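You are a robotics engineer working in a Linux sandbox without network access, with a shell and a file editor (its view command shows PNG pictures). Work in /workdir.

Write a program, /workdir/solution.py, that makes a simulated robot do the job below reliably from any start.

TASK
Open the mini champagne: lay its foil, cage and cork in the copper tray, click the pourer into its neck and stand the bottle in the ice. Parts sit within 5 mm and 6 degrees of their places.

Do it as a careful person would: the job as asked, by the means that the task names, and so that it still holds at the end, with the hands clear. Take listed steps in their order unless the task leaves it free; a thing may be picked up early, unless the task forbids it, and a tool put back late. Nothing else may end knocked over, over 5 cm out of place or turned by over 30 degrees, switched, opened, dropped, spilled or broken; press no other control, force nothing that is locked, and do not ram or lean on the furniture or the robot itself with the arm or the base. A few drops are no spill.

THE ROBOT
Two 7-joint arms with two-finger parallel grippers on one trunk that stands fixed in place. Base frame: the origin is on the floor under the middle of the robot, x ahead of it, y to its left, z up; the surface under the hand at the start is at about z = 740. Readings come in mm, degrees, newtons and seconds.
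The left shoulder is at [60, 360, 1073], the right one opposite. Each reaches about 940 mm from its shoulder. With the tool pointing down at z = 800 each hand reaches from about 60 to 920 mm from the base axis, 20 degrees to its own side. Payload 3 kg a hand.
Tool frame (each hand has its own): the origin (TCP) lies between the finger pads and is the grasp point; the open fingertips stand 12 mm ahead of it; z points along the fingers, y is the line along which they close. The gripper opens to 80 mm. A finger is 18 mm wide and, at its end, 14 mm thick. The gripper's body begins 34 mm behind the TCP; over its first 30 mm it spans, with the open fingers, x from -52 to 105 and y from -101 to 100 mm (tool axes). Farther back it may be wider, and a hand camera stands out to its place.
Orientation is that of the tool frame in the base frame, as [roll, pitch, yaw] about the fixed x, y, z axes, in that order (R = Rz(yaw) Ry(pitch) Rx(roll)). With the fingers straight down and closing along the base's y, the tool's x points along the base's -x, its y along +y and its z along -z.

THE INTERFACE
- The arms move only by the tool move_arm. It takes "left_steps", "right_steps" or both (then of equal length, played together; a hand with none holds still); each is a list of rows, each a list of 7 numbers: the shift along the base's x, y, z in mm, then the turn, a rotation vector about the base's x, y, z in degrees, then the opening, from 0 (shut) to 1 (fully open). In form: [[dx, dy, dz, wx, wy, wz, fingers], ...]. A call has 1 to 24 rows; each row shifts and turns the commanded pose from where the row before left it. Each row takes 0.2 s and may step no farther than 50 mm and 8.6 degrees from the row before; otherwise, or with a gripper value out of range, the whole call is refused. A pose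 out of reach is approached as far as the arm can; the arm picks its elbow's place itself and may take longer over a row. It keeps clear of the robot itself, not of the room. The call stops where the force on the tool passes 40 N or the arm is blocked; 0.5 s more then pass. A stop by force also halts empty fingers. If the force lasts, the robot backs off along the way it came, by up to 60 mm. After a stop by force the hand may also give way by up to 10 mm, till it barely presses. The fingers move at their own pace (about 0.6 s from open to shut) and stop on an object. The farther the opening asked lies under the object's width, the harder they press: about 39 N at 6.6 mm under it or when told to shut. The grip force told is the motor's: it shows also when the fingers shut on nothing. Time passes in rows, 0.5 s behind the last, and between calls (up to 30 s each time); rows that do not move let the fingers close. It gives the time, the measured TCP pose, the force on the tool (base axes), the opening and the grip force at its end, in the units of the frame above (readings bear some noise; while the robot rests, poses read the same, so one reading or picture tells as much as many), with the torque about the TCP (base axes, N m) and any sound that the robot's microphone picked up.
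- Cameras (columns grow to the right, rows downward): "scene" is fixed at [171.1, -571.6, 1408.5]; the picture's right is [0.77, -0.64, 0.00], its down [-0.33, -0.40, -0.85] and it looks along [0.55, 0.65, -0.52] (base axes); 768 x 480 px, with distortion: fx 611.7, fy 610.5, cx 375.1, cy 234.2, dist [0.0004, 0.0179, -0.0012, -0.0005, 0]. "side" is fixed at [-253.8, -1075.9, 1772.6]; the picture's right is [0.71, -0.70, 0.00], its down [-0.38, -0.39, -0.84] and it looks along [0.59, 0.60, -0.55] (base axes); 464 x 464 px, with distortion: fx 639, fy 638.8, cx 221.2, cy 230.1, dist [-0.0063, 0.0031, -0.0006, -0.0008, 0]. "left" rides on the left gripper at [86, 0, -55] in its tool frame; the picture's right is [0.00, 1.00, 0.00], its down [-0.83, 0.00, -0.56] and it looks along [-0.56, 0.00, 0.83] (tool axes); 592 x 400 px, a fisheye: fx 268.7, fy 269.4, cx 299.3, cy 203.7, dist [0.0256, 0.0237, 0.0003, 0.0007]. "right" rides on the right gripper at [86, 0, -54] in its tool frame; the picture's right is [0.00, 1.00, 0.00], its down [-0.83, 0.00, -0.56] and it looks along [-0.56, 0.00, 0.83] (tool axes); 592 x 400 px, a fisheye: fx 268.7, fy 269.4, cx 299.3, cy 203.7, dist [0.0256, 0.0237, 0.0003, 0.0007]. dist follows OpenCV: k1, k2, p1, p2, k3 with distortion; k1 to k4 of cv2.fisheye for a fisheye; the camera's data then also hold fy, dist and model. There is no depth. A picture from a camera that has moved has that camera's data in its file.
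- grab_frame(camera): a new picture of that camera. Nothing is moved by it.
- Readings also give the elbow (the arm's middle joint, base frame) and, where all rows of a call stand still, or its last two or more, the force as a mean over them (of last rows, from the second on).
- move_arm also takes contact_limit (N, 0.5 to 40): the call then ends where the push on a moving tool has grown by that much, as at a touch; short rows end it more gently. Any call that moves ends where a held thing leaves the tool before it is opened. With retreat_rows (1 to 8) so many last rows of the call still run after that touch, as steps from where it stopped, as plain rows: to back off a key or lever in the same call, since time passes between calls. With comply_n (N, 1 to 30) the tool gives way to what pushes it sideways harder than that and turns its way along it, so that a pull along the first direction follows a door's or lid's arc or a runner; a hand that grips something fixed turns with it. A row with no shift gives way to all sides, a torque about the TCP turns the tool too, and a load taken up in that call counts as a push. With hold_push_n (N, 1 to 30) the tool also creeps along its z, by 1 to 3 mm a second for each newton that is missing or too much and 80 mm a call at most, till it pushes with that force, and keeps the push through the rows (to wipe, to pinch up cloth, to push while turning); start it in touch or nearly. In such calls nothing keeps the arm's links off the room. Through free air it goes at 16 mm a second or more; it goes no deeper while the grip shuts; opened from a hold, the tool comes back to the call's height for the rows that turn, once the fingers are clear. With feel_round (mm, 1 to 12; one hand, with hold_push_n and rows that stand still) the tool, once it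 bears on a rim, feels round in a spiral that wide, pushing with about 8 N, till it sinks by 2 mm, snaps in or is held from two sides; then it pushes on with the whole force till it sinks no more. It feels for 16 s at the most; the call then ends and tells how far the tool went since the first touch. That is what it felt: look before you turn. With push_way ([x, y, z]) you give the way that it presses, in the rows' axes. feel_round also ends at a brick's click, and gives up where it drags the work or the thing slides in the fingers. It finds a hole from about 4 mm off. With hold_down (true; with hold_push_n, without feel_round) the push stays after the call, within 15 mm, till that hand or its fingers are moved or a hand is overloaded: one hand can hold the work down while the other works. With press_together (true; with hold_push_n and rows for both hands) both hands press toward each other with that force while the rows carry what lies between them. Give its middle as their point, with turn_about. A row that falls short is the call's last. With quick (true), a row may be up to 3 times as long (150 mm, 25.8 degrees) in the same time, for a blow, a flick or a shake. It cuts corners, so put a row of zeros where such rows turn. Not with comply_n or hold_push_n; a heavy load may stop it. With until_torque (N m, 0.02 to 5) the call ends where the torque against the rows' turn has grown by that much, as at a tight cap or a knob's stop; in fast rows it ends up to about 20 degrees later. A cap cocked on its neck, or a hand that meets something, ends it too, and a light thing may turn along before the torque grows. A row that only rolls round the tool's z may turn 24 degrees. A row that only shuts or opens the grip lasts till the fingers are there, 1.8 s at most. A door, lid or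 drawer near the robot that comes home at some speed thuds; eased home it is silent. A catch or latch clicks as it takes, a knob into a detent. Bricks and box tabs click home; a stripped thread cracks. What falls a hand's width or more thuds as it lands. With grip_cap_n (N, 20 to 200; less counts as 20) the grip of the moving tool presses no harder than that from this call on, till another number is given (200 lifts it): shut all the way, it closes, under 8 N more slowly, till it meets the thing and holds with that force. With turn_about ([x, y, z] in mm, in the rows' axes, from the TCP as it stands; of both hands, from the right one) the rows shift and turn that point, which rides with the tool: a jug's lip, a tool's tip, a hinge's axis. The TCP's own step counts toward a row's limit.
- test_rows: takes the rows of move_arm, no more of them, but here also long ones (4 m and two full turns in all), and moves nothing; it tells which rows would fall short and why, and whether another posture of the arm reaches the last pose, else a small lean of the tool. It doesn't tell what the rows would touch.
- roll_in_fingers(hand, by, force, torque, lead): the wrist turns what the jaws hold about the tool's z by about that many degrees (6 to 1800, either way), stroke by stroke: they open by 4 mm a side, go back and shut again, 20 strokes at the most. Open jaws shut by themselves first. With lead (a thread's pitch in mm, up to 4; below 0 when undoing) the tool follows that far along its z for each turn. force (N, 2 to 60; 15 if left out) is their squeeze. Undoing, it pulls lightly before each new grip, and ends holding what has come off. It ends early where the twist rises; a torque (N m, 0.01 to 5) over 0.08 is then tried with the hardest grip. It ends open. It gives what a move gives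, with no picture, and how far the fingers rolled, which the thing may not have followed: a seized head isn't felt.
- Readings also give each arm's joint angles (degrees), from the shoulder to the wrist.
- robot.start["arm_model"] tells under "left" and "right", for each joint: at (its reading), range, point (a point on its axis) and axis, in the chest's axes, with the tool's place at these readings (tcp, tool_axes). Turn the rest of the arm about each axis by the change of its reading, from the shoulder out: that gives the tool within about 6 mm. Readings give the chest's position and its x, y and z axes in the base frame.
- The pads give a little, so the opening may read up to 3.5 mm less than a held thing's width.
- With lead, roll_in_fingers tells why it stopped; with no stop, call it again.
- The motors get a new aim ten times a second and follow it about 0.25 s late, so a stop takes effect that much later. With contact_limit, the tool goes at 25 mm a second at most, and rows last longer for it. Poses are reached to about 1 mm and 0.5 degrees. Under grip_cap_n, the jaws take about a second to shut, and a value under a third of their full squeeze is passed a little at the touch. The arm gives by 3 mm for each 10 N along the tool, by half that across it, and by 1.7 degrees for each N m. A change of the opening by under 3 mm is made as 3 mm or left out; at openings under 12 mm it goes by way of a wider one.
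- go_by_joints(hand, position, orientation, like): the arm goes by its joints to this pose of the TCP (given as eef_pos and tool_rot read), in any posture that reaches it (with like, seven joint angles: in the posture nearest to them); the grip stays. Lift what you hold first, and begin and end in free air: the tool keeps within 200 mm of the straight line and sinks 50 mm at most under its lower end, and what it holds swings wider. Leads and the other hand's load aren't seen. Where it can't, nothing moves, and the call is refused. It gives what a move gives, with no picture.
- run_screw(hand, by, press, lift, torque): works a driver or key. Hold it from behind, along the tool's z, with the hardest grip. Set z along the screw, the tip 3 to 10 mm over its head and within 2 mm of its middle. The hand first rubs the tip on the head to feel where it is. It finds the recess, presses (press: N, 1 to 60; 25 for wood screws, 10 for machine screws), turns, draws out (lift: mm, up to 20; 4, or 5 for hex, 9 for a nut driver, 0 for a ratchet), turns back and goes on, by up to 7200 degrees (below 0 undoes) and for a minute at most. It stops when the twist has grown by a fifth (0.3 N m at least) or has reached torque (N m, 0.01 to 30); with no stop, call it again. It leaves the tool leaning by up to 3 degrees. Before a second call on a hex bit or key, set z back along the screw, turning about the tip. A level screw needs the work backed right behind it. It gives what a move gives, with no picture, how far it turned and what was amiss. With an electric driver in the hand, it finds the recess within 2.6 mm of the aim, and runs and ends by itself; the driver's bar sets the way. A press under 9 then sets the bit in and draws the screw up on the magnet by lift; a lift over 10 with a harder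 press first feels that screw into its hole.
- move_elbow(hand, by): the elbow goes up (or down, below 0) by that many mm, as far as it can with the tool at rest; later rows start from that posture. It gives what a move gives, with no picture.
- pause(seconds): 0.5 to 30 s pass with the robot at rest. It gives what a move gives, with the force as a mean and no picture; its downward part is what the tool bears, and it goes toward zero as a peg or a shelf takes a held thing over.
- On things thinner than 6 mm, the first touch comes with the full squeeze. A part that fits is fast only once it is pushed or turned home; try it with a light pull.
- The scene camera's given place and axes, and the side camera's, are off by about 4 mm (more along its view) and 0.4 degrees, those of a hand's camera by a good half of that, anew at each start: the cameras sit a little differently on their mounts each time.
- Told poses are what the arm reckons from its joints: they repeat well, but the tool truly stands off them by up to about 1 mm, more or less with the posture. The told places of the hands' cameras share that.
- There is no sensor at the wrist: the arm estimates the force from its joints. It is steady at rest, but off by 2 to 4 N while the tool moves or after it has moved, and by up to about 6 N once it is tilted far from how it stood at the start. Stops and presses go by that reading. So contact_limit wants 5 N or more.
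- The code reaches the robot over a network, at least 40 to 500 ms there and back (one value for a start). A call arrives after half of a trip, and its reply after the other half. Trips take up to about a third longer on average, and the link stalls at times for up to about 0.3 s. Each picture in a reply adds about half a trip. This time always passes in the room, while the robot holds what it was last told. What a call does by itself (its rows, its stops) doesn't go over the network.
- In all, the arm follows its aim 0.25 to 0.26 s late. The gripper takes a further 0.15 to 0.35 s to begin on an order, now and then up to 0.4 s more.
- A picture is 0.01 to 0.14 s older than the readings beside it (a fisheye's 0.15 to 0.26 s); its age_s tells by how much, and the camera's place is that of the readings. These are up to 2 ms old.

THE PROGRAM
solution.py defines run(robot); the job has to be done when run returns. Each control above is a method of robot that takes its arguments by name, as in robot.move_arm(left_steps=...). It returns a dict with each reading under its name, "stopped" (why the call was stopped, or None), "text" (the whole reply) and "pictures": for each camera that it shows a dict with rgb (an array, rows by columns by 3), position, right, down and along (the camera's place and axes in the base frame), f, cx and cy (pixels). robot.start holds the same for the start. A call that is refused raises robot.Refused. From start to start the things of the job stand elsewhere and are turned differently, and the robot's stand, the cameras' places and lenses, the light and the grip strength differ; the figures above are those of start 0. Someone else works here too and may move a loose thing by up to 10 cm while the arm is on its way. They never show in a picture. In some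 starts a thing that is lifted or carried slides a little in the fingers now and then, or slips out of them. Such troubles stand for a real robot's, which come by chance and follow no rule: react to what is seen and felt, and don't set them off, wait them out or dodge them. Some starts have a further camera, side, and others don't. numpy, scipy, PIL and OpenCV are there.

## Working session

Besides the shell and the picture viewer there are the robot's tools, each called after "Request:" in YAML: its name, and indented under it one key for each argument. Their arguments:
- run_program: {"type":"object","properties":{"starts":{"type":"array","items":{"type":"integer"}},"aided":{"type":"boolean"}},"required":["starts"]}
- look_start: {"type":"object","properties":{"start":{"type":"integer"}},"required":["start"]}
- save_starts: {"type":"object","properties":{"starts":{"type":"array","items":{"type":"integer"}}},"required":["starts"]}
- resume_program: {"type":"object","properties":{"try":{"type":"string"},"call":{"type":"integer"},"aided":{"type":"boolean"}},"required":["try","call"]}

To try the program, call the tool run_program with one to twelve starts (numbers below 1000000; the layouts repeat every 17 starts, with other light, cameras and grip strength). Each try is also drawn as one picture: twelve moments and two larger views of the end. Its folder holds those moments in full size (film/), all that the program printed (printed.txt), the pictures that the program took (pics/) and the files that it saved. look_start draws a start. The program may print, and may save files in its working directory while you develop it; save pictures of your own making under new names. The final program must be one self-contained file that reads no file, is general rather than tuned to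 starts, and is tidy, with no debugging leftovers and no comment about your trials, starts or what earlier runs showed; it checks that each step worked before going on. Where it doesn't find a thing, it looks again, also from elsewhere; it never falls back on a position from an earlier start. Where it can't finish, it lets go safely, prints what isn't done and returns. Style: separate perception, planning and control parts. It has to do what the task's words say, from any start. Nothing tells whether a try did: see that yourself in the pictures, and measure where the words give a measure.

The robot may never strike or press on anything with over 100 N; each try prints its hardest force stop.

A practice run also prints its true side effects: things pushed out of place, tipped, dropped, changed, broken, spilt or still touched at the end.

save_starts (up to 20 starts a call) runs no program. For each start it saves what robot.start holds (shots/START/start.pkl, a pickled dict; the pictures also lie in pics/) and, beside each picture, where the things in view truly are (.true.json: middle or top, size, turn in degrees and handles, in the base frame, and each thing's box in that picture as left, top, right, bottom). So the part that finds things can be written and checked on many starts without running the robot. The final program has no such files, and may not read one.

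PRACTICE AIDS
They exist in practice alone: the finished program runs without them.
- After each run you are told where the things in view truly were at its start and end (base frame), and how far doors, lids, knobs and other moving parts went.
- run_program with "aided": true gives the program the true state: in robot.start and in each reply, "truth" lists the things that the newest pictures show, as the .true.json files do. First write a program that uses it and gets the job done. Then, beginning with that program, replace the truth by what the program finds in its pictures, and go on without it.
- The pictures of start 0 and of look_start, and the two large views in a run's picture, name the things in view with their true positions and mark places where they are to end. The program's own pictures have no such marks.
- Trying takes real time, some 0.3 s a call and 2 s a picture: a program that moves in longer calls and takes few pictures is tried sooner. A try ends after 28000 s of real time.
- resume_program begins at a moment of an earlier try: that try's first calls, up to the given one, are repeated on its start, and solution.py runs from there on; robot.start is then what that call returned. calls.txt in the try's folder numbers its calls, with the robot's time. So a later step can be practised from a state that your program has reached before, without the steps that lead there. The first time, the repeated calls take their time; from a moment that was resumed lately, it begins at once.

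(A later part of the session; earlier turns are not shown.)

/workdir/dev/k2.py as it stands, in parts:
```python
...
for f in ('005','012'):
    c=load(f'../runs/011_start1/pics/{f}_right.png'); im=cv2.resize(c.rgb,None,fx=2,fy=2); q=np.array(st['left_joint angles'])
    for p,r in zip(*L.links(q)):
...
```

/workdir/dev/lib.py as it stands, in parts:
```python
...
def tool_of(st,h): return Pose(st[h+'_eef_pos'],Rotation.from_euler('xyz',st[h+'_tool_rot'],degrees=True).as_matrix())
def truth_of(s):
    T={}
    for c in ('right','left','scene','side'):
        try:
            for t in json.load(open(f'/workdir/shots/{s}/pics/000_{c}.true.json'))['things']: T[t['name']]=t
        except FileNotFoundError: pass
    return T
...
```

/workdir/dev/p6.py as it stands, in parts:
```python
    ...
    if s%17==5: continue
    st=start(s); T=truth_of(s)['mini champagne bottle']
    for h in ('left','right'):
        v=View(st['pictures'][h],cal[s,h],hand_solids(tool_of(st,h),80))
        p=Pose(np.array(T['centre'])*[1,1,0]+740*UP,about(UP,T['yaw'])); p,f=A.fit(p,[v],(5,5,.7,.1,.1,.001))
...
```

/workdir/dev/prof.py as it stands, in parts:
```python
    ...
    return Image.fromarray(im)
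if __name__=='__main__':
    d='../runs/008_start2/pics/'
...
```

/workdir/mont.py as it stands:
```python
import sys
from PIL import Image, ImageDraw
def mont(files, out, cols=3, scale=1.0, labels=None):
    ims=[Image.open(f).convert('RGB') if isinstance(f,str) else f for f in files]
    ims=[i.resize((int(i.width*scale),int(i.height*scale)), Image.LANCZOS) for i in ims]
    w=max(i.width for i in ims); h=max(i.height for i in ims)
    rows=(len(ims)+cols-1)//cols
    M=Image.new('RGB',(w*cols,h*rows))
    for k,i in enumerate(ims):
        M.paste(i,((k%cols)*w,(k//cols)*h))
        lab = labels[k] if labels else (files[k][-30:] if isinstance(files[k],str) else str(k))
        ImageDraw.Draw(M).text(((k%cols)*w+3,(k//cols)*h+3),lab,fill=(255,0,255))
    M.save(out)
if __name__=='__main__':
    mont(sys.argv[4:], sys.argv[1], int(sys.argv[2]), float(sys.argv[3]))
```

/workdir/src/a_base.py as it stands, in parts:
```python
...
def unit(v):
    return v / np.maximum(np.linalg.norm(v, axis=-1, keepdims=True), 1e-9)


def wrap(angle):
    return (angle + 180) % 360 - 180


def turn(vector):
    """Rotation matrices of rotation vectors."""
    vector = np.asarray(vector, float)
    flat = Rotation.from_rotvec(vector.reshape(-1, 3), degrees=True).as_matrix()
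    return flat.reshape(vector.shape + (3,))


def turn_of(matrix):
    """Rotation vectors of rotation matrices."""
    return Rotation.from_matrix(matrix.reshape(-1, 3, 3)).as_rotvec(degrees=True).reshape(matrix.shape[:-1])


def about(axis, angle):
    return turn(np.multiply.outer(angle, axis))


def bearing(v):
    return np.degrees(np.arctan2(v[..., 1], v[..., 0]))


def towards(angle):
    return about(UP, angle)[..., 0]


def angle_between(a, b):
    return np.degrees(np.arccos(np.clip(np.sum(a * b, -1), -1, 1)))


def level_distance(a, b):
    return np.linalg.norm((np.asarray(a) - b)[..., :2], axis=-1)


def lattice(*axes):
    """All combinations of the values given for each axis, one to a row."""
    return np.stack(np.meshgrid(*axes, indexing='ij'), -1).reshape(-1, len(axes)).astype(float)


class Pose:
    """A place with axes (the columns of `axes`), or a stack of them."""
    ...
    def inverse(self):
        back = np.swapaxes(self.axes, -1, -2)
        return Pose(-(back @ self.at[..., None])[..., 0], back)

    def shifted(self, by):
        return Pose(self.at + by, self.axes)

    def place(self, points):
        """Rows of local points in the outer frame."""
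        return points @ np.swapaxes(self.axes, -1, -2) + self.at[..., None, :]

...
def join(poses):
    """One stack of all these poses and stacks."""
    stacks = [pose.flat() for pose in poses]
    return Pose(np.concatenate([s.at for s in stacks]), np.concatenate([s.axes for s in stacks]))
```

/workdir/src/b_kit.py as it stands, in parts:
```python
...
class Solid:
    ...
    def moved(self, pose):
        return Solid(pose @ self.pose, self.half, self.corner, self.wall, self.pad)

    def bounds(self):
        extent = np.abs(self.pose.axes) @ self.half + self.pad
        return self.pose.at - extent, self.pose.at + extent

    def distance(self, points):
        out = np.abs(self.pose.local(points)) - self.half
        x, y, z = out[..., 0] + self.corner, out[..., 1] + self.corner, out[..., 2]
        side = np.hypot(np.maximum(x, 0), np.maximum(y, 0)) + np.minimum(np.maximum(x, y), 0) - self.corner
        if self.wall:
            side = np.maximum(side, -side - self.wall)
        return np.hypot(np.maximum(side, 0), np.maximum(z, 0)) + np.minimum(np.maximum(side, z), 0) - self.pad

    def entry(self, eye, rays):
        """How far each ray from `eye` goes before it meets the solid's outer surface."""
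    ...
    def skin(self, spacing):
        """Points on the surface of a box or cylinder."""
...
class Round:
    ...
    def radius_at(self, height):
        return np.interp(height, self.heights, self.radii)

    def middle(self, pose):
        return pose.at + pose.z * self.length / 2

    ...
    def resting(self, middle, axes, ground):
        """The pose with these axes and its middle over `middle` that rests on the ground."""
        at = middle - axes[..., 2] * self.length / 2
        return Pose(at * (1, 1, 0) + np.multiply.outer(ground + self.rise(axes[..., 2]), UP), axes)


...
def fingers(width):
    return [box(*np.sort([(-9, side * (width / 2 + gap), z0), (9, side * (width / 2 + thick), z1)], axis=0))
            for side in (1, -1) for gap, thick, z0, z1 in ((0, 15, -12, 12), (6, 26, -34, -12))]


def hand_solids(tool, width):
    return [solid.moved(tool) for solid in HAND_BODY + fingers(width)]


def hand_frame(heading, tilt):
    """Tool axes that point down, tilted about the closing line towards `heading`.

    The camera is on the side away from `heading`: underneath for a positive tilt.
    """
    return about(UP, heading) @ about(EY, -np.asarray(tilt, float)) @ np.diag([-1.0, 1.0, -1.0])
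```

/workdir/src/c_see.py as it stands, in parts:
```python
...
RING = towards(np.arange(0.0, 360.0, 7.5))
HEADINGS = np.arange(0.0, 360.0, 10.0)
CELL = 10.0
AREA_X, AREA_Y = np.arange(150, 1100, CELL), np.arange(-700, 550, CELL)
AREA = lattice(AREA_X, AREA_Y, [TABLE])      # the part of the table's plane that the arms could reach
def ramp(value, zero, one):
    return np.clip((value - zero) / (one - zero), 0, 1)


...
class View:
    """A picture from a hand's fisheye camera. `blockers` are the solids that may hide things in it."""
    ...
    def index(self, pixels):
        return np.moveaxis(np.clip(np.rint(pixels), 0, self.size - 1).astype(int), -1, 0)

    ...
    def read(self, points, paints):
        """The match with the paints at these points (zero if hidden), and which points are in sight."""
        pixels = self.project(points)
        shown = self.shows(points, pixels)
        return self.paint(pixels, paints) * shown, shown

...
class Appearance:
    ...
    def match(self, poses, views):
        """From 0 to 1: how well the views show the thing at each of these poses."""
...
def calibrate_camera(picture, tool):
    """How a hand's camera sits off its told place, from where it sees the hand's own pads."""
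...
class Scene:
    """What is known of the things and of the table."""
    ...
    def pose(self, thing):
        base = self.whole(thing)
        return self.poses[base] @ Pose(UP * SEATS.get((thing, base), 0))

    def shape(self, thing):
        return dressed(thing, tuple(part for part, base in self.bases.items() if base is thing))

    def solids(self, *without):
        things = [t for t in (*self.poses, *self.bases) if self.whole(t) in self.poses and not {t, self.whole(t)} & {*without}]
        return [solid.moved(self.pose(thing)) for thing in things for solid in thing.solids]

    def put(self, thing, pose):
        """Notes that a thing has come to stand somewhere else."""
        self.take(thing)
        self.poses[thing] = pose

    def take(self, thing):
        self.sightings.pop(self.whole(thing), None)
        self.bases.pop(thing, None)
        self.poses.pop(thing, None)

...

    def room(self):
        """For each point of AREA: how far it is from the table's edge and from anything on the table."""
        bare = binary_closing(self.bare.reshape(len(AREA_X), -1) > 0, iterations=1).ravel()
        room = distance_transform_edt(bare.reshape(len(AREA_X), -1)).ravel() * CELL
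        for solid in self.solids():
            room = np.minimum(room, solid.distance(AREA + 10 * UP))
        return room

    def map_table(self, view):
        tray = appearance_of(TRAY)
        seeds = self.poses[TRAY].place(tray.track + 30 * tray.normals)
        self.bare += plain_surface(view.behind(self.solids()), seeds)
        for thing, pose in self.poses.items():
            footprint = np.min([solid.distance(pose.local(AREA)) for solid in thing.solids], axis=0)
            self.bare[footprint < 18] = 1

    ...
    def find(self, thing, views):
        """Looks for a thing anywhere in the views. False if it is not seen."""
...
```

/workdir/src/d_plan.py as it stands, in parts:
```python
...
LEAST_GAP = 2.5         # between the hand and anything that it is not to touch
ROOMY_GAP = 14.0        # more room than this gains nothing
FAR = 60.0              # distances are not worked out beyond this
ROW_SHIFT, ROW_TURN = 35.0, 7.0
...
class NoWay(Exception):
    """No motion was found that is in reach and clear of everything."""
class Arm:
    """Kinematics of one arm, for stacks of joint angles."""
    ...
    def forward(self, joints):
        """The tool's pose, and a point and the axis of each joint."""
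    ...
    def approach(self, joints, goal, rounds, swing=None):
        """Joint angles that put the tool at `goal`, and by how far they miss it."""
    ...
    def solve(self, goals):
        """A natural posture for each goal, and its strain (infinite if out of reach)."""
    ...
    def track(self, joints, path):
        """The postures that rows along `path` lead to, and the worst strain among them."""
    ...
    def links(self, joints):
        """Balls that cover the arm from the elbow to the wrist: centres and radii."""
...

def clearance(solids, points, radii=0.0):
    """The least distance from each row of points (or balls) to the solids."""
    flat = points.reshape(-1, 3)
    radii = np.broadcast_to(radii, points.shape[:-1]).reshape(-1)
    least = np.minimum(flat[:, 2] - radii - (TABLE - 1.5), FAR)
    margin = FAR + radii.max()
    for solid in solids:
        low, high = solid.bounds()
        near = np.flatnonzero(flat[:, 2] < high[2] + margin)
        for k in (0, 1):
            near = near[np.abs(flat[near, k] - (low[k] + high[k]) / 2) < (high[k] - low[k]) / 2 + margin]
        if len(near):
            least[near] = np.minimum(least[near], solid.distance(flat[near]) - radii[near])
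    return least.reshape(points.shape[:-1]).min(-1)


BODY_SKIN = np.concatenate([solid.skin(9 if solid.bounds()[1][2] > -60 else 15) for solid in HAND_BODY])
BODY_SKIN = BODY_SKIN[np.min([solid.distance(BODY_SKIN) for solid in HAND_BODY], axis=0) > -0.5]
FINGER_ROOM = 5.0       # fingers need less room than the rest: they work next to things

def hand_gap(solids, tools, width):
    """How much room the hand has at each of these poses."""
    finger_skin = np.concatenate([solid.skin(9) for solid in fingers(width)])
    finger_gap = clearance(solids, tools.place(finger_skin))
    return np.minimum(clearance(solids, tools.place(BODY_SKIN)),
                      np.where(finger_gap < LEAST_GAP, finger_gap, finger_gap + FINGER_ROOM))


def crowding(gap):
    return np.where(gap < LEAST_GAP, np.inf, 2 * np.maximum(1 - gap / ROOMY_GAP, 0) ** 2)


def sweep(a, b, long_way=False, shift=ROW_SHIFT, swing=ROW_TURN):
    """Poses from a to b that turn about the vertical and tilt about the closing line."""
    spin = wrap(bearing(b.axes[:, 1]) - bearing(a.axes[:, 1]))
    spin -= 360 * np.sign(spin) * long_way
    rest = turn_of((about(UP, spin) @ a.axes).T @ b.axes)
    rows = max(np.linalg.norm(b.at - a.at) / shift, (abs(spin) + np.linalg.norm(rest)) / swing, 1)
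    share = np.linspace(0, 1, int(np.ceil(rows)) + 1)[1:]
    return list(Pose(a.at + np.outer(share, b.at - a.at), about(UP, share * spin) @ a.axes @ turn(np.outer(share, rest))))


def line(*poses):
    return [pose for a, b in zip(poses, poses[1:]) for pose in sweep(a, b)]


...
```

```bash
cd /workdir && python3 - <<'EOF'
p='src/d_plan.py'
s=open(p).read()
s=s.replace("HEADINGS = np.arange(0.0, 360.0, 10.0)\n","SPINS = Pose(axes=about(UP, HEADINGS))\n")
s=s.replace("FAR = 60.0 ","FAR = 35.0 ")
s=s.replace('''def clearance(solids, points, radii=0.0):
    """The least distance from each row of points (or balls) to the solids."""
    flat = points.reshape(-1, 3)
    radii = np.broadcast_to(radii, points.shape[:-1]).reshape(-1)
    least = np.minimum(flat[:, 2] - radii - (TABLE - 1.5), FAR)
    margin = FAR + radii.max()
    for solid in solids:
        low, high = solid.bounds()
        near = np.flatnonzero(flat[:, 2] < high[2] + margin)
        for k in (0, 1):
            near = near[np.abs(flat[near, k] - (low[k] + high[k]) / 2) < (high[k] - low[k]) / 2 + margin]
        if len(near):
            least[near] = np.minimum(least[near], solid.distance(flat[near]) - radii[near])
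    return least.reshape(points.shape[:-1]).min(-1)
''','''def clearance(solids, tools, skin, floor=TABLE - 1.5):
    """The least distance from the solids and the table to points that ride with each of the tool poses."""
    points = tools.place(skin)
    low, high = points.min(1), points.max(1)
    least = np.minimum(low[:, 2] - floor, FAR)
    for solid in solids:
        bottom, top = solid.bounds()
        near = (np.maximum(low - top, bottom - high).max(1) < least) & (least > 0)
        if near.any():
            least[near] = np.minimum(least[near], solid.distance(points[near]).min(1))
    return least
''')
i=s.index("def hand_gap"); j=s.index("def crowding")
s=s[:i]+'''@cache
def finger_skin(width):
    return np.concatenate([solid.skin(9) for solid in fingers(width)])


def hand_gap(solids, tools, width):
    """How much room the hand has at each of these poses."""
    finger_gap = clearance(solids, tools, finger_skin(width))
    return np.minimum(clearance(solids, tools, BODY_SKIN), finger_gap + FINGER_ROOM * (finger_gap >= LEAST_GAP))


'''+s[j:]
i=s.index("def sweep")
s=s[:i]+'''def sweep(a, b, long_way=False, shift=ROW_SHIFT):
    """Poses from a to b that turn about the vertical and tilt about the closing line."""
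    spin = wrap(bearing(b.axes[:, 1]) - bearing(a.axes[:, 1]))
    spin -= 360 * np.sign(spin) * long_way
    rest = turn_of((about(UP, spin) @ a.axes).T @ b.axes)
    rows = max(np.linalg.norm(b.at - a.at) / shift, (abs(spin) + np.linalg.norm(rest)) / ROW_TURN, 1)
    share = np.linspace(0, 1, int(np.ceil(rows)) + 1)[1:]
    return list(Pose(a.at + np.outer(share, b.at - a.at), about(UP, share * spin) @ a.axes @ turn(np.outer(share, rest))))


def at_least(pose, height):
    return pose.shifted(UP * max(height - pose.at[2], 0))


def backed(tool, by):
    return tool.shifted(-by * tool.z)


@dataclass(frozen=True)
class Grip:
    """How a thing is taken and carried."""
    spots: tuple        # height on its axis and offset of the TCP towards the hand, the best first
    opening: float
    squeeze: float
    lift: float         # how far it is raised before it is carried off
    standoff: float = 50.0
    tilts: tuple = tuple(range(-180, 180, 15))

    def width(self, shape, held):
        return 2 * shape.radius_at(held.inverse().at[2] + np.linspace(-7, 7, 8)).max()

    def holds(self, shape):
        """The poses that the thing may have in the tool's frame, and the cost of each."""
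        poses, costs = [], []
        for rank, (height, offset) in enumerate(self.spots):
            for tilt in self.tilts:
                grasp = Pose((-offset * np.sign(tilt), 0, height), hand_frame(0, tilt))
                pads = grasp.place(finger_skin(self.width(shape, grasp.inverse())))
                if (tilt % 180 or not offset) and min(solid.distance(pads).min() for solid in shape.solids) > -1:
                    poses.append(grasp.inverse())
                    costs.append(0.1 * rank)
        return join(poses), np.array(costs)


GENTLE, FIRM = 20, 200
GRIPS = {FOIL: Grip(((33, 0), (28, 0)), 52, GENTLE, 58), CAGE: Grip(((29, 0), (30, 4)), 47, GENTLE, 50),
         CORK: Grip(((26, 0), (26, 4), (2, 0), (2, 6)), 42, FIRM, 40), POURER: Grip(((38, 0), (28, 3)), 43, FIRM, 40),
         BOTTLE: Grip(((176, 0),), 54, FIRM, 10, standoff=70)}
BODY_GRIP = Grip(((83, 3),), FULL_OPENING, FIRM, 5, standoff=90, tilts=(-90,))


@dataclass
class Load:
    """A thing in the hand."""
    shape: Round
    held: Pose      # in the tool's frame
    grip: Grip

    def gap(self, solids, tools):
        heights = np.linspace(0, self.shape.length, 3 + int(self.shape.length // 12))
        rings = np.concatenate([RING[::5] * self.shape.radius_at(h) + UP * h for h in heights])
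        return clearance(solids, tools, self.held.place(rings), floor=TABLE - ROOMY_GAP)


@dataclass
class Goal:
    """The poses at which a thing may be put, in the frame of the thing `anchor` (or of the robot)."""
    places: Pose
    costs: np.ndarray   # for each place, and for each of SPINS by which the thing is turned off it
    rise: float         # from how far above it the thing is lowered
    anchor: object = None


@dataclass
class Transfer:
    """How a thing is taken for the way to a goal."""
    load: Load
    goal: Goal
    pick: Pose
    posture: np.ndarray     # of the arm as it waits and looks before the pick
    cost: float


class Planner:
    """Finds motions for one arm among the given solids."""

    def __init__(self, arm, solids, frames=None):
        self.arm, self.solids, self.frames = arm, solids, frames or {}

    def among(self, shape, pose):
        return Planner(self.arm, self.solids + [solid.moved(pose) for solid in shape.solids], self.frames)

    def places(self, goal):
        return self.frames.get(goal.anchor, Pose()) @ goal.places

    def arm_gap(self, postures):
        centres, radii = self.arm.links(postures)
        gaps = [centres[..., 2] - TABLE] + [solid.distance(centres) for solid in self.solids]
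        return (np.min(gaps, axis=0) - radii).min(-1)

    def outreach(self, postures):
        """How far the arm stands out beyond its shoulder's side of the robot."""
        centres, radii = self.arm.links(postures)
        return np.max((self.arm.shoulder[1] - centres[..., 1]) * self.arm.inward + radii, -1)

    def rate(self, tools, width):
        """The cost of each tool pose, and a posture for it."""
        cost, postures = np.full(len(tools), np.inf), np.zeros((len(tools), 7))
        free = np.linalg.norm(backed(tools, 207).at - self.arm.shoulder, axis=1) < 820
        if free.any():
            cost[free] = crowding(hand_gap(self.solids, tools[free], width))
        free = np.isfinite(cost)
        if free.any():
            postures[free], strain = self.arm.solve(tools[free])
            cost[free] += strain + crowding(self.arm_gap(postures[free]) / 2)
            if self.arm.swing:
                cost[free] += crowding((90 - self.outreach(postures[free])) / 3)
        return cost, postures

    def follow(self, joints, path, width, load=None, spare=0.0):
        """The cost of a path from this posture, and the posture at its end."""
        postures, cost = self.arm.track(joints, path)
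        if postures is None:
            return np.inf, None
        tools = join(path)
        gap = min(hand_gap(self.solids, tools, width).min(), self.arm_gap(postures).min() / 2)
        if load:
            gap = min(gap, load.gap(self.solids, tools).min())
        if self.arm.swing:
            gap = min(gap, (max(90, self.outreach(joints) + 10) - self.outreach(postures).max()) / 3 + spare)
        return cost + crowding(gap - spare), postures[-1]

    def route(self, joints, start, goal, width, load=None):
        """The lowest good way through the air: its cost, its poses and the posture at its end."""
        best = np.inf, None, None
        spin = wrap(bearing(goal.axes[:, 1]) - bearing(start.axes[:, 1]))
        low, high = sorted((start.at[2], goal.at[2]))
        for long_way in (False, True)[:1 + (abs(spin) > 50)]:
            for height in (low, (low + high) / 2, high, high + 40, high + 100, high + 170):
                a, b = at_least(start, height), at_least(goal, height)
                path = sweep(start, a) * (height > start.at[2]) + sweep(a, b, long_way) + sweep(b, goal) * (height > goal.at[2])
                cost, posture = self.follow(joints, path, width, load, spare=1.5)
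                cost += (height - low) / 400 + long_way * 0.3
                if cost < best[0]:
                    best = cost, path, posture
                if best[0] < (height - low) / 400 + 0.5:
                    return best
        return best

    def swing_clear(self, joints, goal, width):
        """Whether the arm can go straight by its joints from one posture to the other."""
        steps = max(int(np.abs(goal - joints).max() / 4), 2)
        postures = np.linspace(joints, goal, steps + 1)
        tools = self.arm.forward(postures)[0]
        straight = np.linspace(tools.at[0], tools.at[-1], steps + 1)
        gaps = np.minimum(hand_gap(self.solids, tools, width), self.arm_gap(postures))
        wide = self.arm.swing and self.outreach(postures).max() > max(90, self.outreach(joints) + 3)
        return (gaps.min() >= 30 and not wide and np.linalg.norm(tools.at - straight, axis=1).max() < 160
                and tools.at[:, 2].min() > straight[:, 2].min() - 35)

    def journey(self, joints, posture, width):
        """How an empty hand gets into a posture: legs that are lists of poses, or postures to swing to."""
        start, goal = self.arm.forward(joints)[0], self.arm.forward(posture)[0]
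        cost, path, reached = self.route(joints, start, goal, width)
        if cost < 2.5 and np.abs(reached - posture).max() < 20:
            return [path]
        for height in TABLE + np.array([0, 160, 220, 280, 340, 400]):
            up, down = sweep(start, at_least(start, height)), sweep(goal, at_least(goal, height))
            (rise_cost, first), (sink_cost, last) = self.follow(joints, up, width), self.follow(posture, down, width)
            if rise_cost + sink_cost == np.inf:
                continue
            halfway = Pose((up[-1].at + down[-1].at) / 2 + 30 * UP, self.arm.forward((first + last) / 2)[0].axes)
            for stops in ([last], [self.arm.approach((first + last) / 2, halfway, 10)[0], last]):
                if all(self.swing_clear(a, b, width) for a, b in zip([first] + stops, stops)):
                    return [up] * (start.at[2] < height) + stops + [sweep(down[-1], goal)]
        if path is None:
            raise NoWay(f'the {self.arm.side} arm has no clear way')
        return [path]

    def stations(self, things, held, width):
        """Tool poses, costs and postures for each pose of a thing, each of SPINS about its axis and each hold."""
        tools = things[:, None, None] @ SPINS[:, None] @ held.inverse()
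        level = (np.abs(tools.axes[..., 2, 1]) < 0.1) & (tools.z[..., 2] < 0.05)
        costs, postures = np.full(level.shape, np.inf), np.zeros(level.shape + (7,))
        costs[level], postures[level] = self.rate(tools[level], width)
        return tools, costs + 0.5 * (1 + tools.z[..., 2]), postures

    def placings(self, held, goal, width):
        """As `stations`, at a goal. It costs more where the camera would not see the place from above it."""
        tools, costs, _ = self.stations(self.places(goal), held, width)
        foot = (CAMERA.inverse() @ held).at - goal.rise * (tools.axes @ CAMERA.axes)[..., 2, :]
        return tools, costs + 1.5 * (angle_between(unit(foot), UP) > 42)

    def onward(self, shape, grip, things, goal):
        """For each pose of a thing and each of SPINS: the cost of bringing it from there to the goal."""
        held, hold_costs = grip.holds(shape)
        placing = self.placings(held, goal, grip.opening)[1]
        count = len(HEADINGS)
        after = np.array([np.min(placing + np.roll(goal.costs, spin, 1)[..., None], (0, 1)) for spin in range(count)]) + hold_costs
        usable = np.isfinite(after).any(0)
        if not usable.any():
            return np.full((len(things), count), np.inf)
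        picking = self.stations(things, held[usable], grip.opening)[1]
        return np.array([np.min(np.roll(picking, -spin, 1) + after[:, usable], (1, 2)) for spin in range(count)]).T

    def carriage(self, joints, start, place, load, rise):
        """The cost of carrying a load to a place and leaving it there, and the way to above that place."""
        width, above = load.grip.opening, place.shifted(rise * UP)
        cost, path, joints = self.route(joints, start, above, width, load)
        for leg in (sweep(above, place), sweep(place, backed(place, load.grip.standoff))):
            if cost < np.inf:
                more, joints = self.follow(joints, leg, width)
                cost = max(cost, more)
        return cost, path

    def transfer(self, shape, pose, grip, goal):
        """The best way to take a thing for this goal, or None."""
        held, hold_costs = grip.holds(shape)
        near = self.among(shape, pose)
        picks, pick_costs, postures = (a[0] for a in near.stations(pose[None], held, grip.opening))
        usable = np.flatnonzero(np.isfinite(pick_costs).any(0))
        if not len(usable):
            return None
        places, place_costs = self.placings(held[usable], goal, grip.opening)
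        spin, hold = np.nonzero(np.isfinite(pick_costs))
        site, end_spin, end_hold = np.nonzero(np.isfinite(place_costs))
        i, j = np.nonzero(hold[:, None] == usable[end_hold])
        picks, places = picks[spin, hold], places[site, end_spin, end_hold]
        turning = angle_between(picks.axes[i, :, 1], places.axes[j, :, 1]) / 400
        costs = (pick_costs[spin, hold] + hold_costs[hold])[i] + place_costs[site, end_spin, end_hold][j] + turning
        costs += goal.costs[site[j], end_spin[j] - spin[i]]
        best, tried = None, {}
        for k in np.argsort(costs)[:np.isfinite(costs).sum()]:
            if sum(tried.values()) >= 60 or (best and (costs[k] > best.cost - 0.3 or sum(tried.values()) >= 16)):
                break
            ends = ('pick', i[k]), ('place', j[k])
            if any(tried.get(end, 0) >= 2 for end in ends):
                continue
            tried.update({end: tried.get(end, 0) + 1 for end in ends})
            pick, posture, load = picks[i[k]], postures[spin[i[k]], hold[i[k]]], Load(shape, held[hold[i[k]]], grip)
            lifted = pick.shifted(grip.lift * UP)
            reach_cost, waiting = near.follow(posture, sweep(pick, backed(pick, grip.standoff), shift=17), grip.opening)
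            lift_cost, raised = self.follow(posture, sweep(pick, lifted), grip.opening)
            if reach_cost + lift_cost < np.inf:
                cost = costs[k] + max(reach_cost, lift_cost, self.carriage(raised, lifted, places[j[k]], load, goal.rise)[0]) / 2
                if cost < (best.cost if best else np.inf):
                    best = Transfer(replace(load, held=pick.inverse() @ pose), goal, pick, waiting, cost)
        return best

    def delivery(self, joints, tool, load, goal):
        """Where the held thing is to go, in the goal's frame, and the way to above there."""
        places, costs = (a[..., 0] if isinstance(a, np.ndarray) else a[:, :, 0] for a in self.placings(load.held[None], goal, load.grip.opening))
        costs = costs + goal.costs + angle_between(tool.axes[:, 1], places.axes[..., 1]) / 400
        best = np.inf, None, None
        for site, spin in np.argwhere(np.isfinite(costs))[np.argsort(costs[np.isfinite(costs)])][:14]:
            if costs[site, spin] < best[0] - 0.3:
                cost, path = self.carriage(joints, tool, places[site, spin], load, goal.rise)
                best = min(best, (costs[site, spin] + cost / 2, goal.places[site] @ SPINS[spin], path), key=lambda way: way[0])
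        if best[0] == np.inf:
            raise NoWay(f'there is no clear way to put down the {load.shape.name}')
        return best[1:]

    def lookout(self, target, distance, used):
        """A posture from which the camera sees the target, away from the camera places already used."""
        headings, tilts = lattice(HEADINGS[::2], (-10, -35, -60)).T
        axes = hand_frame(headings, tilts) @ CAMERA.axes
        cameras = Pose(target - distance * axes[..., 2], axes)
        costs, postures = self.rate(cameras @ CAMERA.inverse(), FULL_OPENING)
        for solid in self.solids:
            costs += 3 * np.array([solid.entry(camera.at, camera.z) < distance - 30 for camera in cameras])
        for eye in used:
            costs += 2 * ramp(np.linalg.norm(cameras.at - eye, axis=1), distance / 2, 0)
        costs += (1 + cameras.z[:, 2]) * 2
        if costs.min() == np.inf:
            raise NoWay('there is no place to look from')
        return postures[costs.argmin()]


def spread_out(costs, count, apart):
    """The indices of the cheapest points of AREA that lie at least `apart` from each other."""
    costs, chosen = costs.copy(), []
    while len(chosen) < count and costs.min() < np.inf:
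        chosen.append(costs.argmin())
        costs[level_distance(AREA, AREA[chosen[-1]]) < apart] = np.inf
    return np.array(chosen, int)


def shortfall(value, wanted, scale):
    return np.maximum((wanted - value) / scale, 0) ** 2


def free_spin(places, costs, rise, anchor=None):
    return Goal(places, np.zeros((len(places), len(HEADINGS))) + np.reshape(costs, (-1, 1)), rise, anchor)


def work_goal(scene, shoulder):
    """Where the bottle may be opened: in easy reach of the arm at `shoulder`, and out of that arm's ways."""
    reach = level_distance(AREA, shoulder)
    costs = shortfall(-reach, -690, 60) + shortfall(reach, 520, 60) + level_distance(AREA, scene.pose(BOTTLE).at) / 400
    for site in [scene.pose(POURER).at] + [(scene.pose(TRAY) @ place).at for place in IN_TRAY.values()]:
        way = (site - shoulder) * (1, 1, 0)
        nearest = shoulder + np.outer(np.clip((AREA - shoulder) @ way / (way @ way), 0, 1), way)
        aside = level_distance(AREA, nearest) * np.sign(np.cross(way, AREA - shoulder)[:, 2])
        costs += shortfall(aside, 180, 60)
    room = scene.room(BOTTLE)
    costs += np.where(room < 45, np.inf, shortfall(room, 70, 30))
    spots = spread_out(costs, 16, 25)
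    return free_spin(Pose(AREA[spots]), costs[spots], BODY_GRIP.lift)


def staging_spots(scene, thing, shoulder, others):
    """Free spots of the table at which a thing may be set down to be taken in another way."""
    reach, room = level_distance(AREA, shoulder), scene.room(thing)
    costs = shortfall(-reach, -640, 60) + shortfall(reach, 500, 60) + level_distance(AREA, scene.pose(thing).at) / 500
    costs += np.where(room < 50, np.inf, shortfall(room, 110, 40))
    costs += shortfall(np.min([solid.distance(AREA + 60 * UP) for solid in others], axis=0), 150, 50)
    return AREA[spread_out(costs, 3, 70)]


def tray_goal(thing, keep_yaw):
    rise = TRAY.bucket_top - TRAY.well_floor + 14 if thing is BOTTLE else 28
    costs = np.where(HEADINGS == 0, 0, np.inf if keep_yaw else 0)[None]
    return Goal(IN_TRAY[thing][None], costs, rise, TRAY)


NECK_GOAL = free_spin(Pose(UP * SEATS[POURER, BOTTLE])[None], 0, 30, BOTTLE)


def plan_transfer(planner, shape, pose, grip, goal, spots):
    """The next move that brings a thing towards its goal: directly, or by standing or laying it on the table first."""
    best = planner.transfer(shape, pose, grip, goal)
    for spot in spots if best is None else ():
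        upright = planner.places(goal).axes[0]
        standing = shape.resting(spot, upright[None], TABLE)
        later = Goal(standing, planner.onward(shape, grip, standing, goal), 10 if shape.name == BOTTLE.name else 25)
        if abs(pose.z @ upright[:, 2]) < 0.7 or pose.z @ upright[:, 2] < 0:
            headings, leans = lattice(HEADINGS, (8, 16)).T
            leaning = shape.resting(spot, about(UP, headings) @ about(EY, leans) @ upright, TABLE)
            later = free_spin(join([standing, leaning]), later.costs.min() + np.append(0, leans / 8), 25)
        if shape is POURER:
            later = goal
        elif best := planner.transfer(shape, pose, grip, later):
            break
        lying = shape.resting(spot, about(UP, HEADINGS) @ about(EY, 90), TABLE)
        if best := planner.transfer(shape, pose, grip, free_spin(lying, planner.onward(shape, grip, lying, later).min(1), 25)):
            break
    return best
'''
open(p,'w').write(s)
p='src/c_see.py'
s=open(p).read()
s=s.replace('''    def room(self):
        """For each point of AREA: how far it is from the table's edge and from anything on the table."""''','''    def room(self, without):
        """For each point of AREA: how far it is from the table's edge and from anything else on the table."""''')
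s=s.replace('''        for solid in self.solids():
            room =''','''        for solid in self.solids(without):
            room =''')
open(p,'w').write(s)
EOF
cat > dev/q1.py <<'EOF'
# offline: survey from the start pictures, then plan the whole job kinematically
from lib import *
def desc(t):
    z=t.z; y=t.axes[:,1]; h=bearing(y)-90; return f"at {t.at.round(0)} head {wrap(h):.0f} tilt {np.degrees(np.arctan2(z@towards(h),-z[2])):.0f}"
def survey(s):
    st=start(s); sc=Scene(); V=[]
    for h in ('left','right'):
        tool=tool_of(st,h); V.append(View(st['pictures'][h],calibrate_camera(st['pictures'][h],tool),hand_solids(tool,80)))
    for th in (TRAY,LEAFLET,STAND,BOTTLE):
        if not sc.find(th,V): print('   not found',th.name)
    T=truth_of(s)['mini champagne bottle']
    if BOTTLE not in sc.poses: sc.poses[BOTTLE]=Pose(np.array(T['centre'])*[1,1,0]+740*UP,about(UP,T['yaw']))
    for v in V: sc.map_table(v)
    if s%17==5: sc.bare[(AREA[:,0]>240)&(AREA[:,0]<450)&(AREA[:,1]>-290)&(AREA[:,1]<130)]=1
    print('  bottle err',(sc.poses[BOTTLE].at-T['centre'])[:2],wrap(sc.poses[BOTTLE].yaw-T['yaw']).round(1))
    return st,sc
def sim(s):
    t0=time.time(); st,sc=survey(s); print('START',s,f'{time.time()-t0:.1f}s')
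    arms={h:Arm(st,h) for h in ('left','right')}; q={h:np.array(st[h+'_joint angles'],float) for h in arms}; w={'left':80,'right':80}
    def planner(h,*wo):
        o='left' if h=='right' else 'right'
        return Planner(arms[h],sc.solids(*wo)+arms[o].solids(q[o],w[o]),sc.poses)
    def execute(h,thing,T):
        A=arms[h]; g=T.load.grip
        legs=planner(h).journey(q[h],T.posture,g.opening); q[h]=T.posture
        q[h]=A.track(q[h],sweep(A.forward(q[h])[0],T.pick)+sweep(T.pick,T.pick.shifted(g.lift*UP)))[0][-1]
        sc.take(thing); P=planner(h); local,path=P.delivery(q[h],T.pick.shifted(g.lift*UP),T.load,T.goal)
        end=P.frames.get(T.goal.anchor,Pose())@local; place=end@T.load.held.inverse()
        q[h]=A.track(q[h],path+sweep(path[-1],place)+sweep(place,backed(place,g.standoff))*(h=='right'))[0][-1]
        print(f"  {h[0]} {thing.name:7s} cost {T.cost:.1f} legs {[len(l) if isinstance(l,list) else 'J' for l in legs]} pick {desc(T.pick)} -> {desc(place)} rows {len(path)} top {max(p.at[2] for p in path):.0f} {'ANCHOR' if T.goal.anchor else ''} lean {angle_between(end.z,UP):.0f} {time.time()-t0:.1f}s")
        if abs(end.z[2])>.7: end=T.load.shape.resting(T.load.shape.middle(end),turn(np.degrees(np.cross(end.z,UP*np.sign(end.z[2]))))@end.axes,740) if not T.goal.anchor else end
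        elif thing is CORK: end=CORK.resting(CORK.middle(end),about(UP,bearing(end.z))@about(EY,76),740)
        sc.put(thing,end); return T.goal.anchor
    t0=time.time(); T=planner('left',BOTTLE).transfer(sc.shape(BOTTLE),sc.pose(BOTTLE),BODY_GRIP,work_goal(sc,arms['right'].shoulder))
    execute('left',BOTTLE,T); w['left']=56
    for th in (FOIL,CAGE,CORK,POURER,BOTTLE):
        if th is BOTTLE:
            A=arms['left']; a=A.forward(q['left'])[0]; b=backed(a,90); q['left']=A.track(q['left'],sweep(a,b)+sweep(b,at_least(b,1060)))[0][-1]
        for hop in range(4):
            t0=time.time(); P=planner('right',th)
            T=plan_transfer(P,sc.shape(th),sc.pose(th),GRIPS[th],NECK_GOAL if th is POURER else tray_goal(th,th in (CAGE,BOTTLE)),staging_spots(sc,th,arms['right'].shoulder,P.solids))
            if T is None: print('  NO WAY',th.name); sc.take(th); break
            if execute('right',th,T): break
        if th is POURER: sc.take(POURER); sc.bases[POURER]=BOTTLE
if __name__=='__main__':
    for s in map(int,sys.argv[1:]):
        try: sim(s)
        except NoWay as e: print('  NOWAY',e)
EOF
cd dev && time python3 q1.py 2 0
```

```text
Traceback (most recent call last):
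  File "/workdir/dev/q1.py", line 47, in <module>
    try: sim(s)
         ~~~^^^
  File "/workdir/dev/q1.py", line 18, in sim
    t0=time.time(); st,sc=survey(s); print('START',s,f'{time.time()-t0:.1f}s')
                          ~~~~~~^^^
  File "/workdir/dev/q1.py", line 10, in survey
    if not sc.find(th,V): print('   not found',th.name)
           ~~~~~~~^^^^^^
  File "/workdir/src/c_see.py", line 500, in find
    found += [(support + appearance.match(pose[None], clear)[0], pose)] * (support > 0.4)
             ~~~~~~~~~~~~~~~~~~~~~~~~~~~~~~~~~~~~~~~~~~~~~~~~~~~~~~~~~~~^~~~~~~~~~~~~~~~~
TypeError: can't multiply sequence by non-int of type 'numpy.bool'

real	0m1.064s
user	0m1.038s
sys	0m0.117s
```

```bash
cd /workdir && python3 - <<'EOF'
p='src/c_see.py'
s=open(p).read()
s=s.replace('''                found += [(support + appearance.match(pose[None], clear)[0], pose)] * (support > 0.4)
''','''                if support > 0.4:
                    found.append((support + appearance.match(pose[None], clear)[0], pose))
''')
open(p,'w').write(s)
EOF
wc -l src/*; cd dev && time python3 q1.py 2 0
```

```text
  123 src/a_base.py
  177 src/b_kit.py
  515 src/c_see.py
  494 src/d_plan.py
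 1309 total
  bottle err [ 0.11 -1.53] 1.0
START 2 2.4sTraceback (most recent call last):
  File "/workdir/dev/q1.py", line 47, in <module>
    try: sim(s)
         ~~~^^^
  File "/workdir/dev/q1.py", line 34, in sim
    t0=time.time(); T=planner('left',BOTTLE).transfer(sc.shape(BOTTLE),sc.pose(BOTTLE),BODY_GRIP,work_goal(sc,arms['right'].shoulder))
                      ~~~~~~~~~~~~~~~~~~~~~~~~~~~~~~~^^^^^^^^^^^^^^^^^^^^^^^^^^^^^^^^^^^^^^^^^^^^^^^^^^^^^^^^^^^^^^^^^^^^^^^^^^^^^^^^^
  File "/workdir/src/d_plan.py", line 392, in transfer
    cost = costs[k] + max(reach_cost, lift_cost, self.carriage(raised, lifted, places[j[k]], load, goal.rise)[0]) / 2
                                                 ~~~~~~~~~~~~~^^^^^^^^^^^^^^^^^^^^^^^^^^^^^^^^^^^^^^^^^^^^^^^
  File "/workdir/src/d_plan.py", line 356, in carriage
    cost, path, joints = self.route(joints, start, above, width, load)
                         ~~~~~~~~~~^^^^^^^^^^^^^^^^^^^^^^^^^^^^^^^^^^^
  File "/workdir/src/d_plan.py", line 288, in route
    path = sweep(start, a) * (height > start.at[2]) + sweep(a, b, long_way) + sweep(b, goal) * (height > goal.at[2])
           ~~~~~~~~~~~~~~~~^~~~~~~~~~~~~~~~~~~~~~~~
TypeError: can't multiply sequence by non-int of type 'numpy.bool'

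real	0m3.126s
user	0m3.596s
sys	0m0.355s
```

```bash
cd /workdir && python3 - <<'EOF'
p='src/d_plan.py'
s=open(p).read()
s=s.replace('''    rows = max(np.linalg.norm(b.at - a.at) / shift, (abs(spin) + np.linalg.norm(rest)) / ROW_TURN, 1)
    share = np.linspace(0, 1, int(np.ceil(rows)) + 1)[1:]
''','''    rows = max(np.linalg.norm(b.at - a.at) / shift, (abs(spin) + np.linalg.norm(rest)) / ROW_TURN)
    if rows < 1e-4:
        return []
    share = np.linspace(0, 1, int(np.ceil(rows)) + 1)[1:]
''')
s=s.replace("sweep(start, a) * (height > start.at[2]) + sweep(a, b, long_way) + sweep(b, goal) * (height > goal.at[2])","sweep(start, a) + sweep(a, b, long_way) + sweep(b, goal)")
s=s.replace('''        postures, cost = self.arm.track(joints, path)
        if postures is None:''','''        if not path:
            return 0.0, joints
        postures, cost = self.arm.track(joints, path)
        if postures is None:''')
s=s.replace('''            up, down = sweep(start, at_least(start, height)), sweep(goal, at_least(goal, height))
            (rise_cost, first), (sink_cost, last) = self.follow(joints, up, width), self.follow(posture, down, width)
''','''            a, b = at_least(start, height), at_least(goal, height)
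            rise_cost, first = self.follow(joints, sweep(start, a), width)
            sink_cost, last = self.follow(posture, sweep(goal, b), width)
''')
s=s.replace("Pose((up[-1].at + down[-1].at) / 2","Pose((a.at + b.at) / 2")
s=s.replace("return [up] * (start.at[2] < height) + stops + [sweep(down[-1], goal)]","return [sweep(start, a), *stops, sweep(b, goal)]")
open(p,'w').write(s)
EOF
cd dev && sed -i 's/max(p.at\[2\] for p in path)/max([0]+[p.at[2] for p in path])/; s/path+sweep(path\[-1\],place)/path+sweep(place.shifted(UP*T.goal.rise),place)/' q1.py && time python3 q1.py 2 0
```

```text
bash:  3670 Killed                     python3 q1.py 2 0

real	1m4.032s
user	0m24.290s
sys	0m21.613s
```

```bash
cd /workdir && python3 - <<'EOF'
p='src/d_plan.py'
s=open(p).read()
s=s.replace('''        level = (np.abs(tools.axes[..., 2, 1]) < 0.1) & (tools.z[..., 2] < 0.05)
''','''        slant = np.abs(tools.axes[..., 2, 1])
        level = (slant < slant.min(1, keepdims=True) + 0.02) & (tools.z[..., 2] < 0.05)
''')
s=s.replace('''    """How much room the hand has at each of these poses."""
''','''    """How much room the hand has at each of these poses."""
    if len(tools) > 200:
        return np.concatenate([hand_gap(solids, tools[i:i + 200], width) for i in range(0, len(tools), 200)])
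''')
open(p,'w').write(s)
EOF
cd dev && python3 -c "
from lib import *
print(len(BODY_SKIN),len(finger_skin(40)))
for t,g in GRIPS.items(): print(t.name,len(g.holds(t)[0]))
" && time timeout 500 python3 -u q1.py 2
```

```text
1460 156
foil 48
cage 46
cork 92
pourer 46
bottle 2
  bottle err [ 0.11 -1.53] 1.0
START 2 2.1s
  l bottle  cost 1.5 legs [0, 'J', 'J', 4] pick at [602. 141. 823.] head -142 tilt -90 -> at [578. 128. 823.] head -140 tilt -90 rows 1 top 828  lean 0 0.9s
  NO WAY foil
  r cage    cost 0.9 legs [0, 'J', 0] pick at [577. 127. 945.] head -130 tilt -15 -> at [ 843. -139.  774.] head 139 tilt -15 rows 17 top 988 ANCHOR lean 0 1.1s
  r cork    cost 1.8 legs [3, 'J', 'J', 0] pick at [583. 127. 940.] head -50 tilt -90 -> at [ 614. -233.  757.] head -50 tilt -0 rows 13 top 965  lean 90 8.3s
  r cork    cost 1.3 legs [0, 'J', 'J', 0] pick at [ 615. -234.  759.] head -50 tilt -14 -> at [ 624. -253.  757.] head -50 tilt -0 rows 2 top 790  lean 90 3.9s
  r cork    cost 1.3 legs [3] pick at [ 625. -254.  759.] head -50 tilt -14 -> at [ 634. -263.  757.] head -50 tilt -0 rows 2 top 790  lean 90 3.9s
  r cork    cost 1.3 legs [0, 'J', 0] pick at [ 635. -264.  759.] head 130 tilt 14 -> at [ 644. -273.  757.] head 130 tilt -0 rows 2 top 790  lean 90 3.8s
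  NO WAY pourer
  NOWAY the right arm has no clear way
real	0m38.722s
user	0m39.160s
sys	0m0.318s
```

```bash
cd /workdir && cat dev/hand.py; ls runs/014_start3/pics; cat runs/014_start3/solution.py | tail -25; cat runs/006_start2/printed.txt | tail -30 | cut -c1-220
```

```text
from camlib import *
import sys; sys.path.insert(0,'..'); from mont import mont
from xlib import rpy
ims=[]
def grid(im,s,u0,v0):
    im=im.copy()
    for u in range(-140,141,20):
        x=int((u-u0)*s); cv2.line(im,(x,0),(x,im.shape[0]),(255,0,0) if u==0 else (0,200,255),1); cv2.putText(im,str(u),(x+1,10),0,.35,(255,0,0))
    for v in range(-220,21,20):
        y=int((v-v0)*s); cv2.line(im,(0,y),(im.shape[1],y),(255,0,0) if v==0 else (0,200,255),1); cv2.putText(im,str(v),(0,y-1),0,.35,(255,0,0))
    return Image.fromarray(im)
s=3
for f,p,r,ax,off in (('006',[639.5,60.3,1050.1],[-180,.1,169.7],0,0),('014',[640.2,60.1,1049.8],[-180,-.1,80],1,-18),('014',[640.2,60.1,1049.8],[-180,-.1,80],1,-52),('022',[640.4,60.2,1050.4],[-179.9,0,-100.2],1,100)):
    c=load(f'../runs/014_start3/pics/{f}_right.png'); R=rpy(r)
    o=np.array(p)-140*R[:,ax]-230*R[:,2]+off*R[:,1-ax]
    ims.append(grid(ortho(c,o,R[:,ax],R[:,2],280,250,s),s,-140,-230))
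mont(ims,'../view/a.png',2)
000_left.json
000_left.png
000_right.json
000_right.png
000_scene.json
000_scene.png
000_side.json
000_side.png
006_right.json
006_right.png
010_right.json
010_right.png
014_right.json
014_right.png
018_right.json
018_right.png
022_right.json
022_right.png
    def by(s,h,d,n=1,w=(0,0,0),g=None,**kw):
        if g is not None: s.g[h]=g
        return s.play(h,[[*(float(x)/n for x in d),*(float(x)/n for x in w),float(s.g[h])]]*n,**kw)
    def pic(s,c):
        r=s.rb.grab_frame(camera=c); return r
    def truth(s,r=None):
        for t in (r or s.r).get('truth',[]): print('    T',t)
def run(robot):
    x=X(robot)
    x.go('right',[617,-130,1150],frame(80,56),quiet=True)
    x.go('left',[640,60,1050],frame(-10,0),quiet=True)
    for az,g in ((-10,1),(-55,.4),(-100,.4),(35,.4),(80,.4)):
        x.go('left',[640,60,1050],frame(az,0),g=g,quiet=True); x.by('left',(0,0,0),n=3); x.pic('right')
    x.go('left',[620,250,1100],frame(-10,0),quiet=True)
    x.go('right',[617,-130,1050],frame(0,0),g=.4,quiet=True)
    T={t['name']:t for t in robot.start['truth']}['chiller tray']
    a=np.radians(T['yaw']); c=np.array(T['centre'][:2])-55*np.array([np.cos(a),np.sin(a)])
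    for az,ss in ((90,(12,18,24,30,36,42,48,54,60)),(-90,(12,18,24,30,40,50,60,70,80,90,100,110))):
        for s in ss:
            p=[c[0],c[1]-62-s]
            x.go('right',[*p,870],frame(az,0),quiet=True)
            x.go('right',[*p,830],quiet=True)
            r=x.go('right',[*p,766],step=4,quiet=True,contact_limit=5)
            print('PROBE',az,s,r['right_eef_pos'],'depth',836-r['right_eef_pos'][2],r['stopped'] is not None)
            x.go('right',[*p,870],quiet=True)
   l p=[602.9, 147.5, 825.0] r=[-146.5, -90.0, -93.5] F=[1.7, -1.0, -2.0] M=[0.16, -0.31, -0.12] w=55.5 g=30.4 q=[1.6, 38.9, 3.8, 128.2, 123.4, 80.7, 9.4]
   r p=[603.7, 144.7, 965.4] r=[-179.9, 0.2, -150.0] F=[0.9, 2.9, -0.5] M=[-0.4, 0.2, -0.14] w=34.2 g=17.8 q=[30.7, 42.3, 17.5, 73.5, -13.0, 65.9, 19.2]
t=37.9 stop=None
   r p=[603.3, 144.7, 1015.9] r=[-179.9, 0.2, -150.0] F=[-0.8, 1.0, -1.0] M=[-0.16, -0.08, -0.1] w=34.2 g=17.9 q=[30.9, 40.2, 17.9, 69.5, -12.2, 72.0, 18.6]
time: 37.9
left_eef_pos: [602.9, 147.5, 825.0]
left_tool_rot: [29.0, -90.0, 91.0]
left_force: [2.4, -1.3, -2.9]
left_moment: [0.14, -0.35, -0.11]
left_width: 55.5
left_grip_force: 29.5
left_joint angles: [1.6, 38.8, 3.8, 128.2, 123.4, 80.7, 9.4]
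left_elbow: [322.1, 347.0, 1268.0]
right_eef_pos: [603.3, 144.7, 1015.9]
right_tool_rot: [-179.9, 0.2, -150.0]
right_force: [-0.8, 1.0, -1.0]
right_moment: [-0.16, -0.08, -0.1]
right_width: 34.2
right_grip_force: 17.9
right_joint angles: [30.9, 40.2, 17.9, 69.5, -12.2, 72.0, 18.6]
right_elbow: [273.0, -203.1, 1264.2]
right joints allow a turn about the tool's z of: [110.0, -240.0]
chest position: [-0.0, -0.0, 1073.2]
chest axes: [[1.0, 0.0, -0.0001], [0.0, 1.0, -0.0001], [0.0001, 0.0001, 1.0]]
    T {'name': 'chiller tray', 'centre': [766.0, -83.0, 788.0], 'size': [260.0, 150.0, 96.0], 'yaw': -51.0, 'tilt': 0, 'foot_top_z': [740.0, 836.0]}
    T {'name': 'mini champagne bottle', 'centre': [604.0, 145.0, 835.0], 'size': [56.0, 56.0, 190.0], 'yaw': 37.0, 'tilt': 0, 'foot_top_z': [740.0, 930.0]}
    T {'name': 'gold foil', 'centre': [604.0, 145.0, 1010.0], 'size': [36.0, 36.0, 42.0], 'yaw': 37.0, 'tilt': 0, 'foot_top_z': [989.0, 1031.0]}
    T {'name': 'wire cage', 'centre': [604.0, 145.0, 933.0], 'size': [33.0, 31.0, 35.0], 'yaw': 37.0, 'tilt': 0, 'foot_top_z': [915.0, 950.0]}
    T {'name': 'small cork', 'centre': [604.0, 145.0, 931.0], 'size': [26.0, 26.0, 34.0], 'yaw': 37.0, 'tilt': 0, 'foot_top_z': [914.0, 948.0]}
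    T {'name': 'copper pourer', 'centre': [585.0, -40.0, 777.0], 'size': [27.0, 27.0, 68.0], 'yaw': -90.0, 'tilt': 0, 'foot_top_z': [743.0, 811.0]}
```

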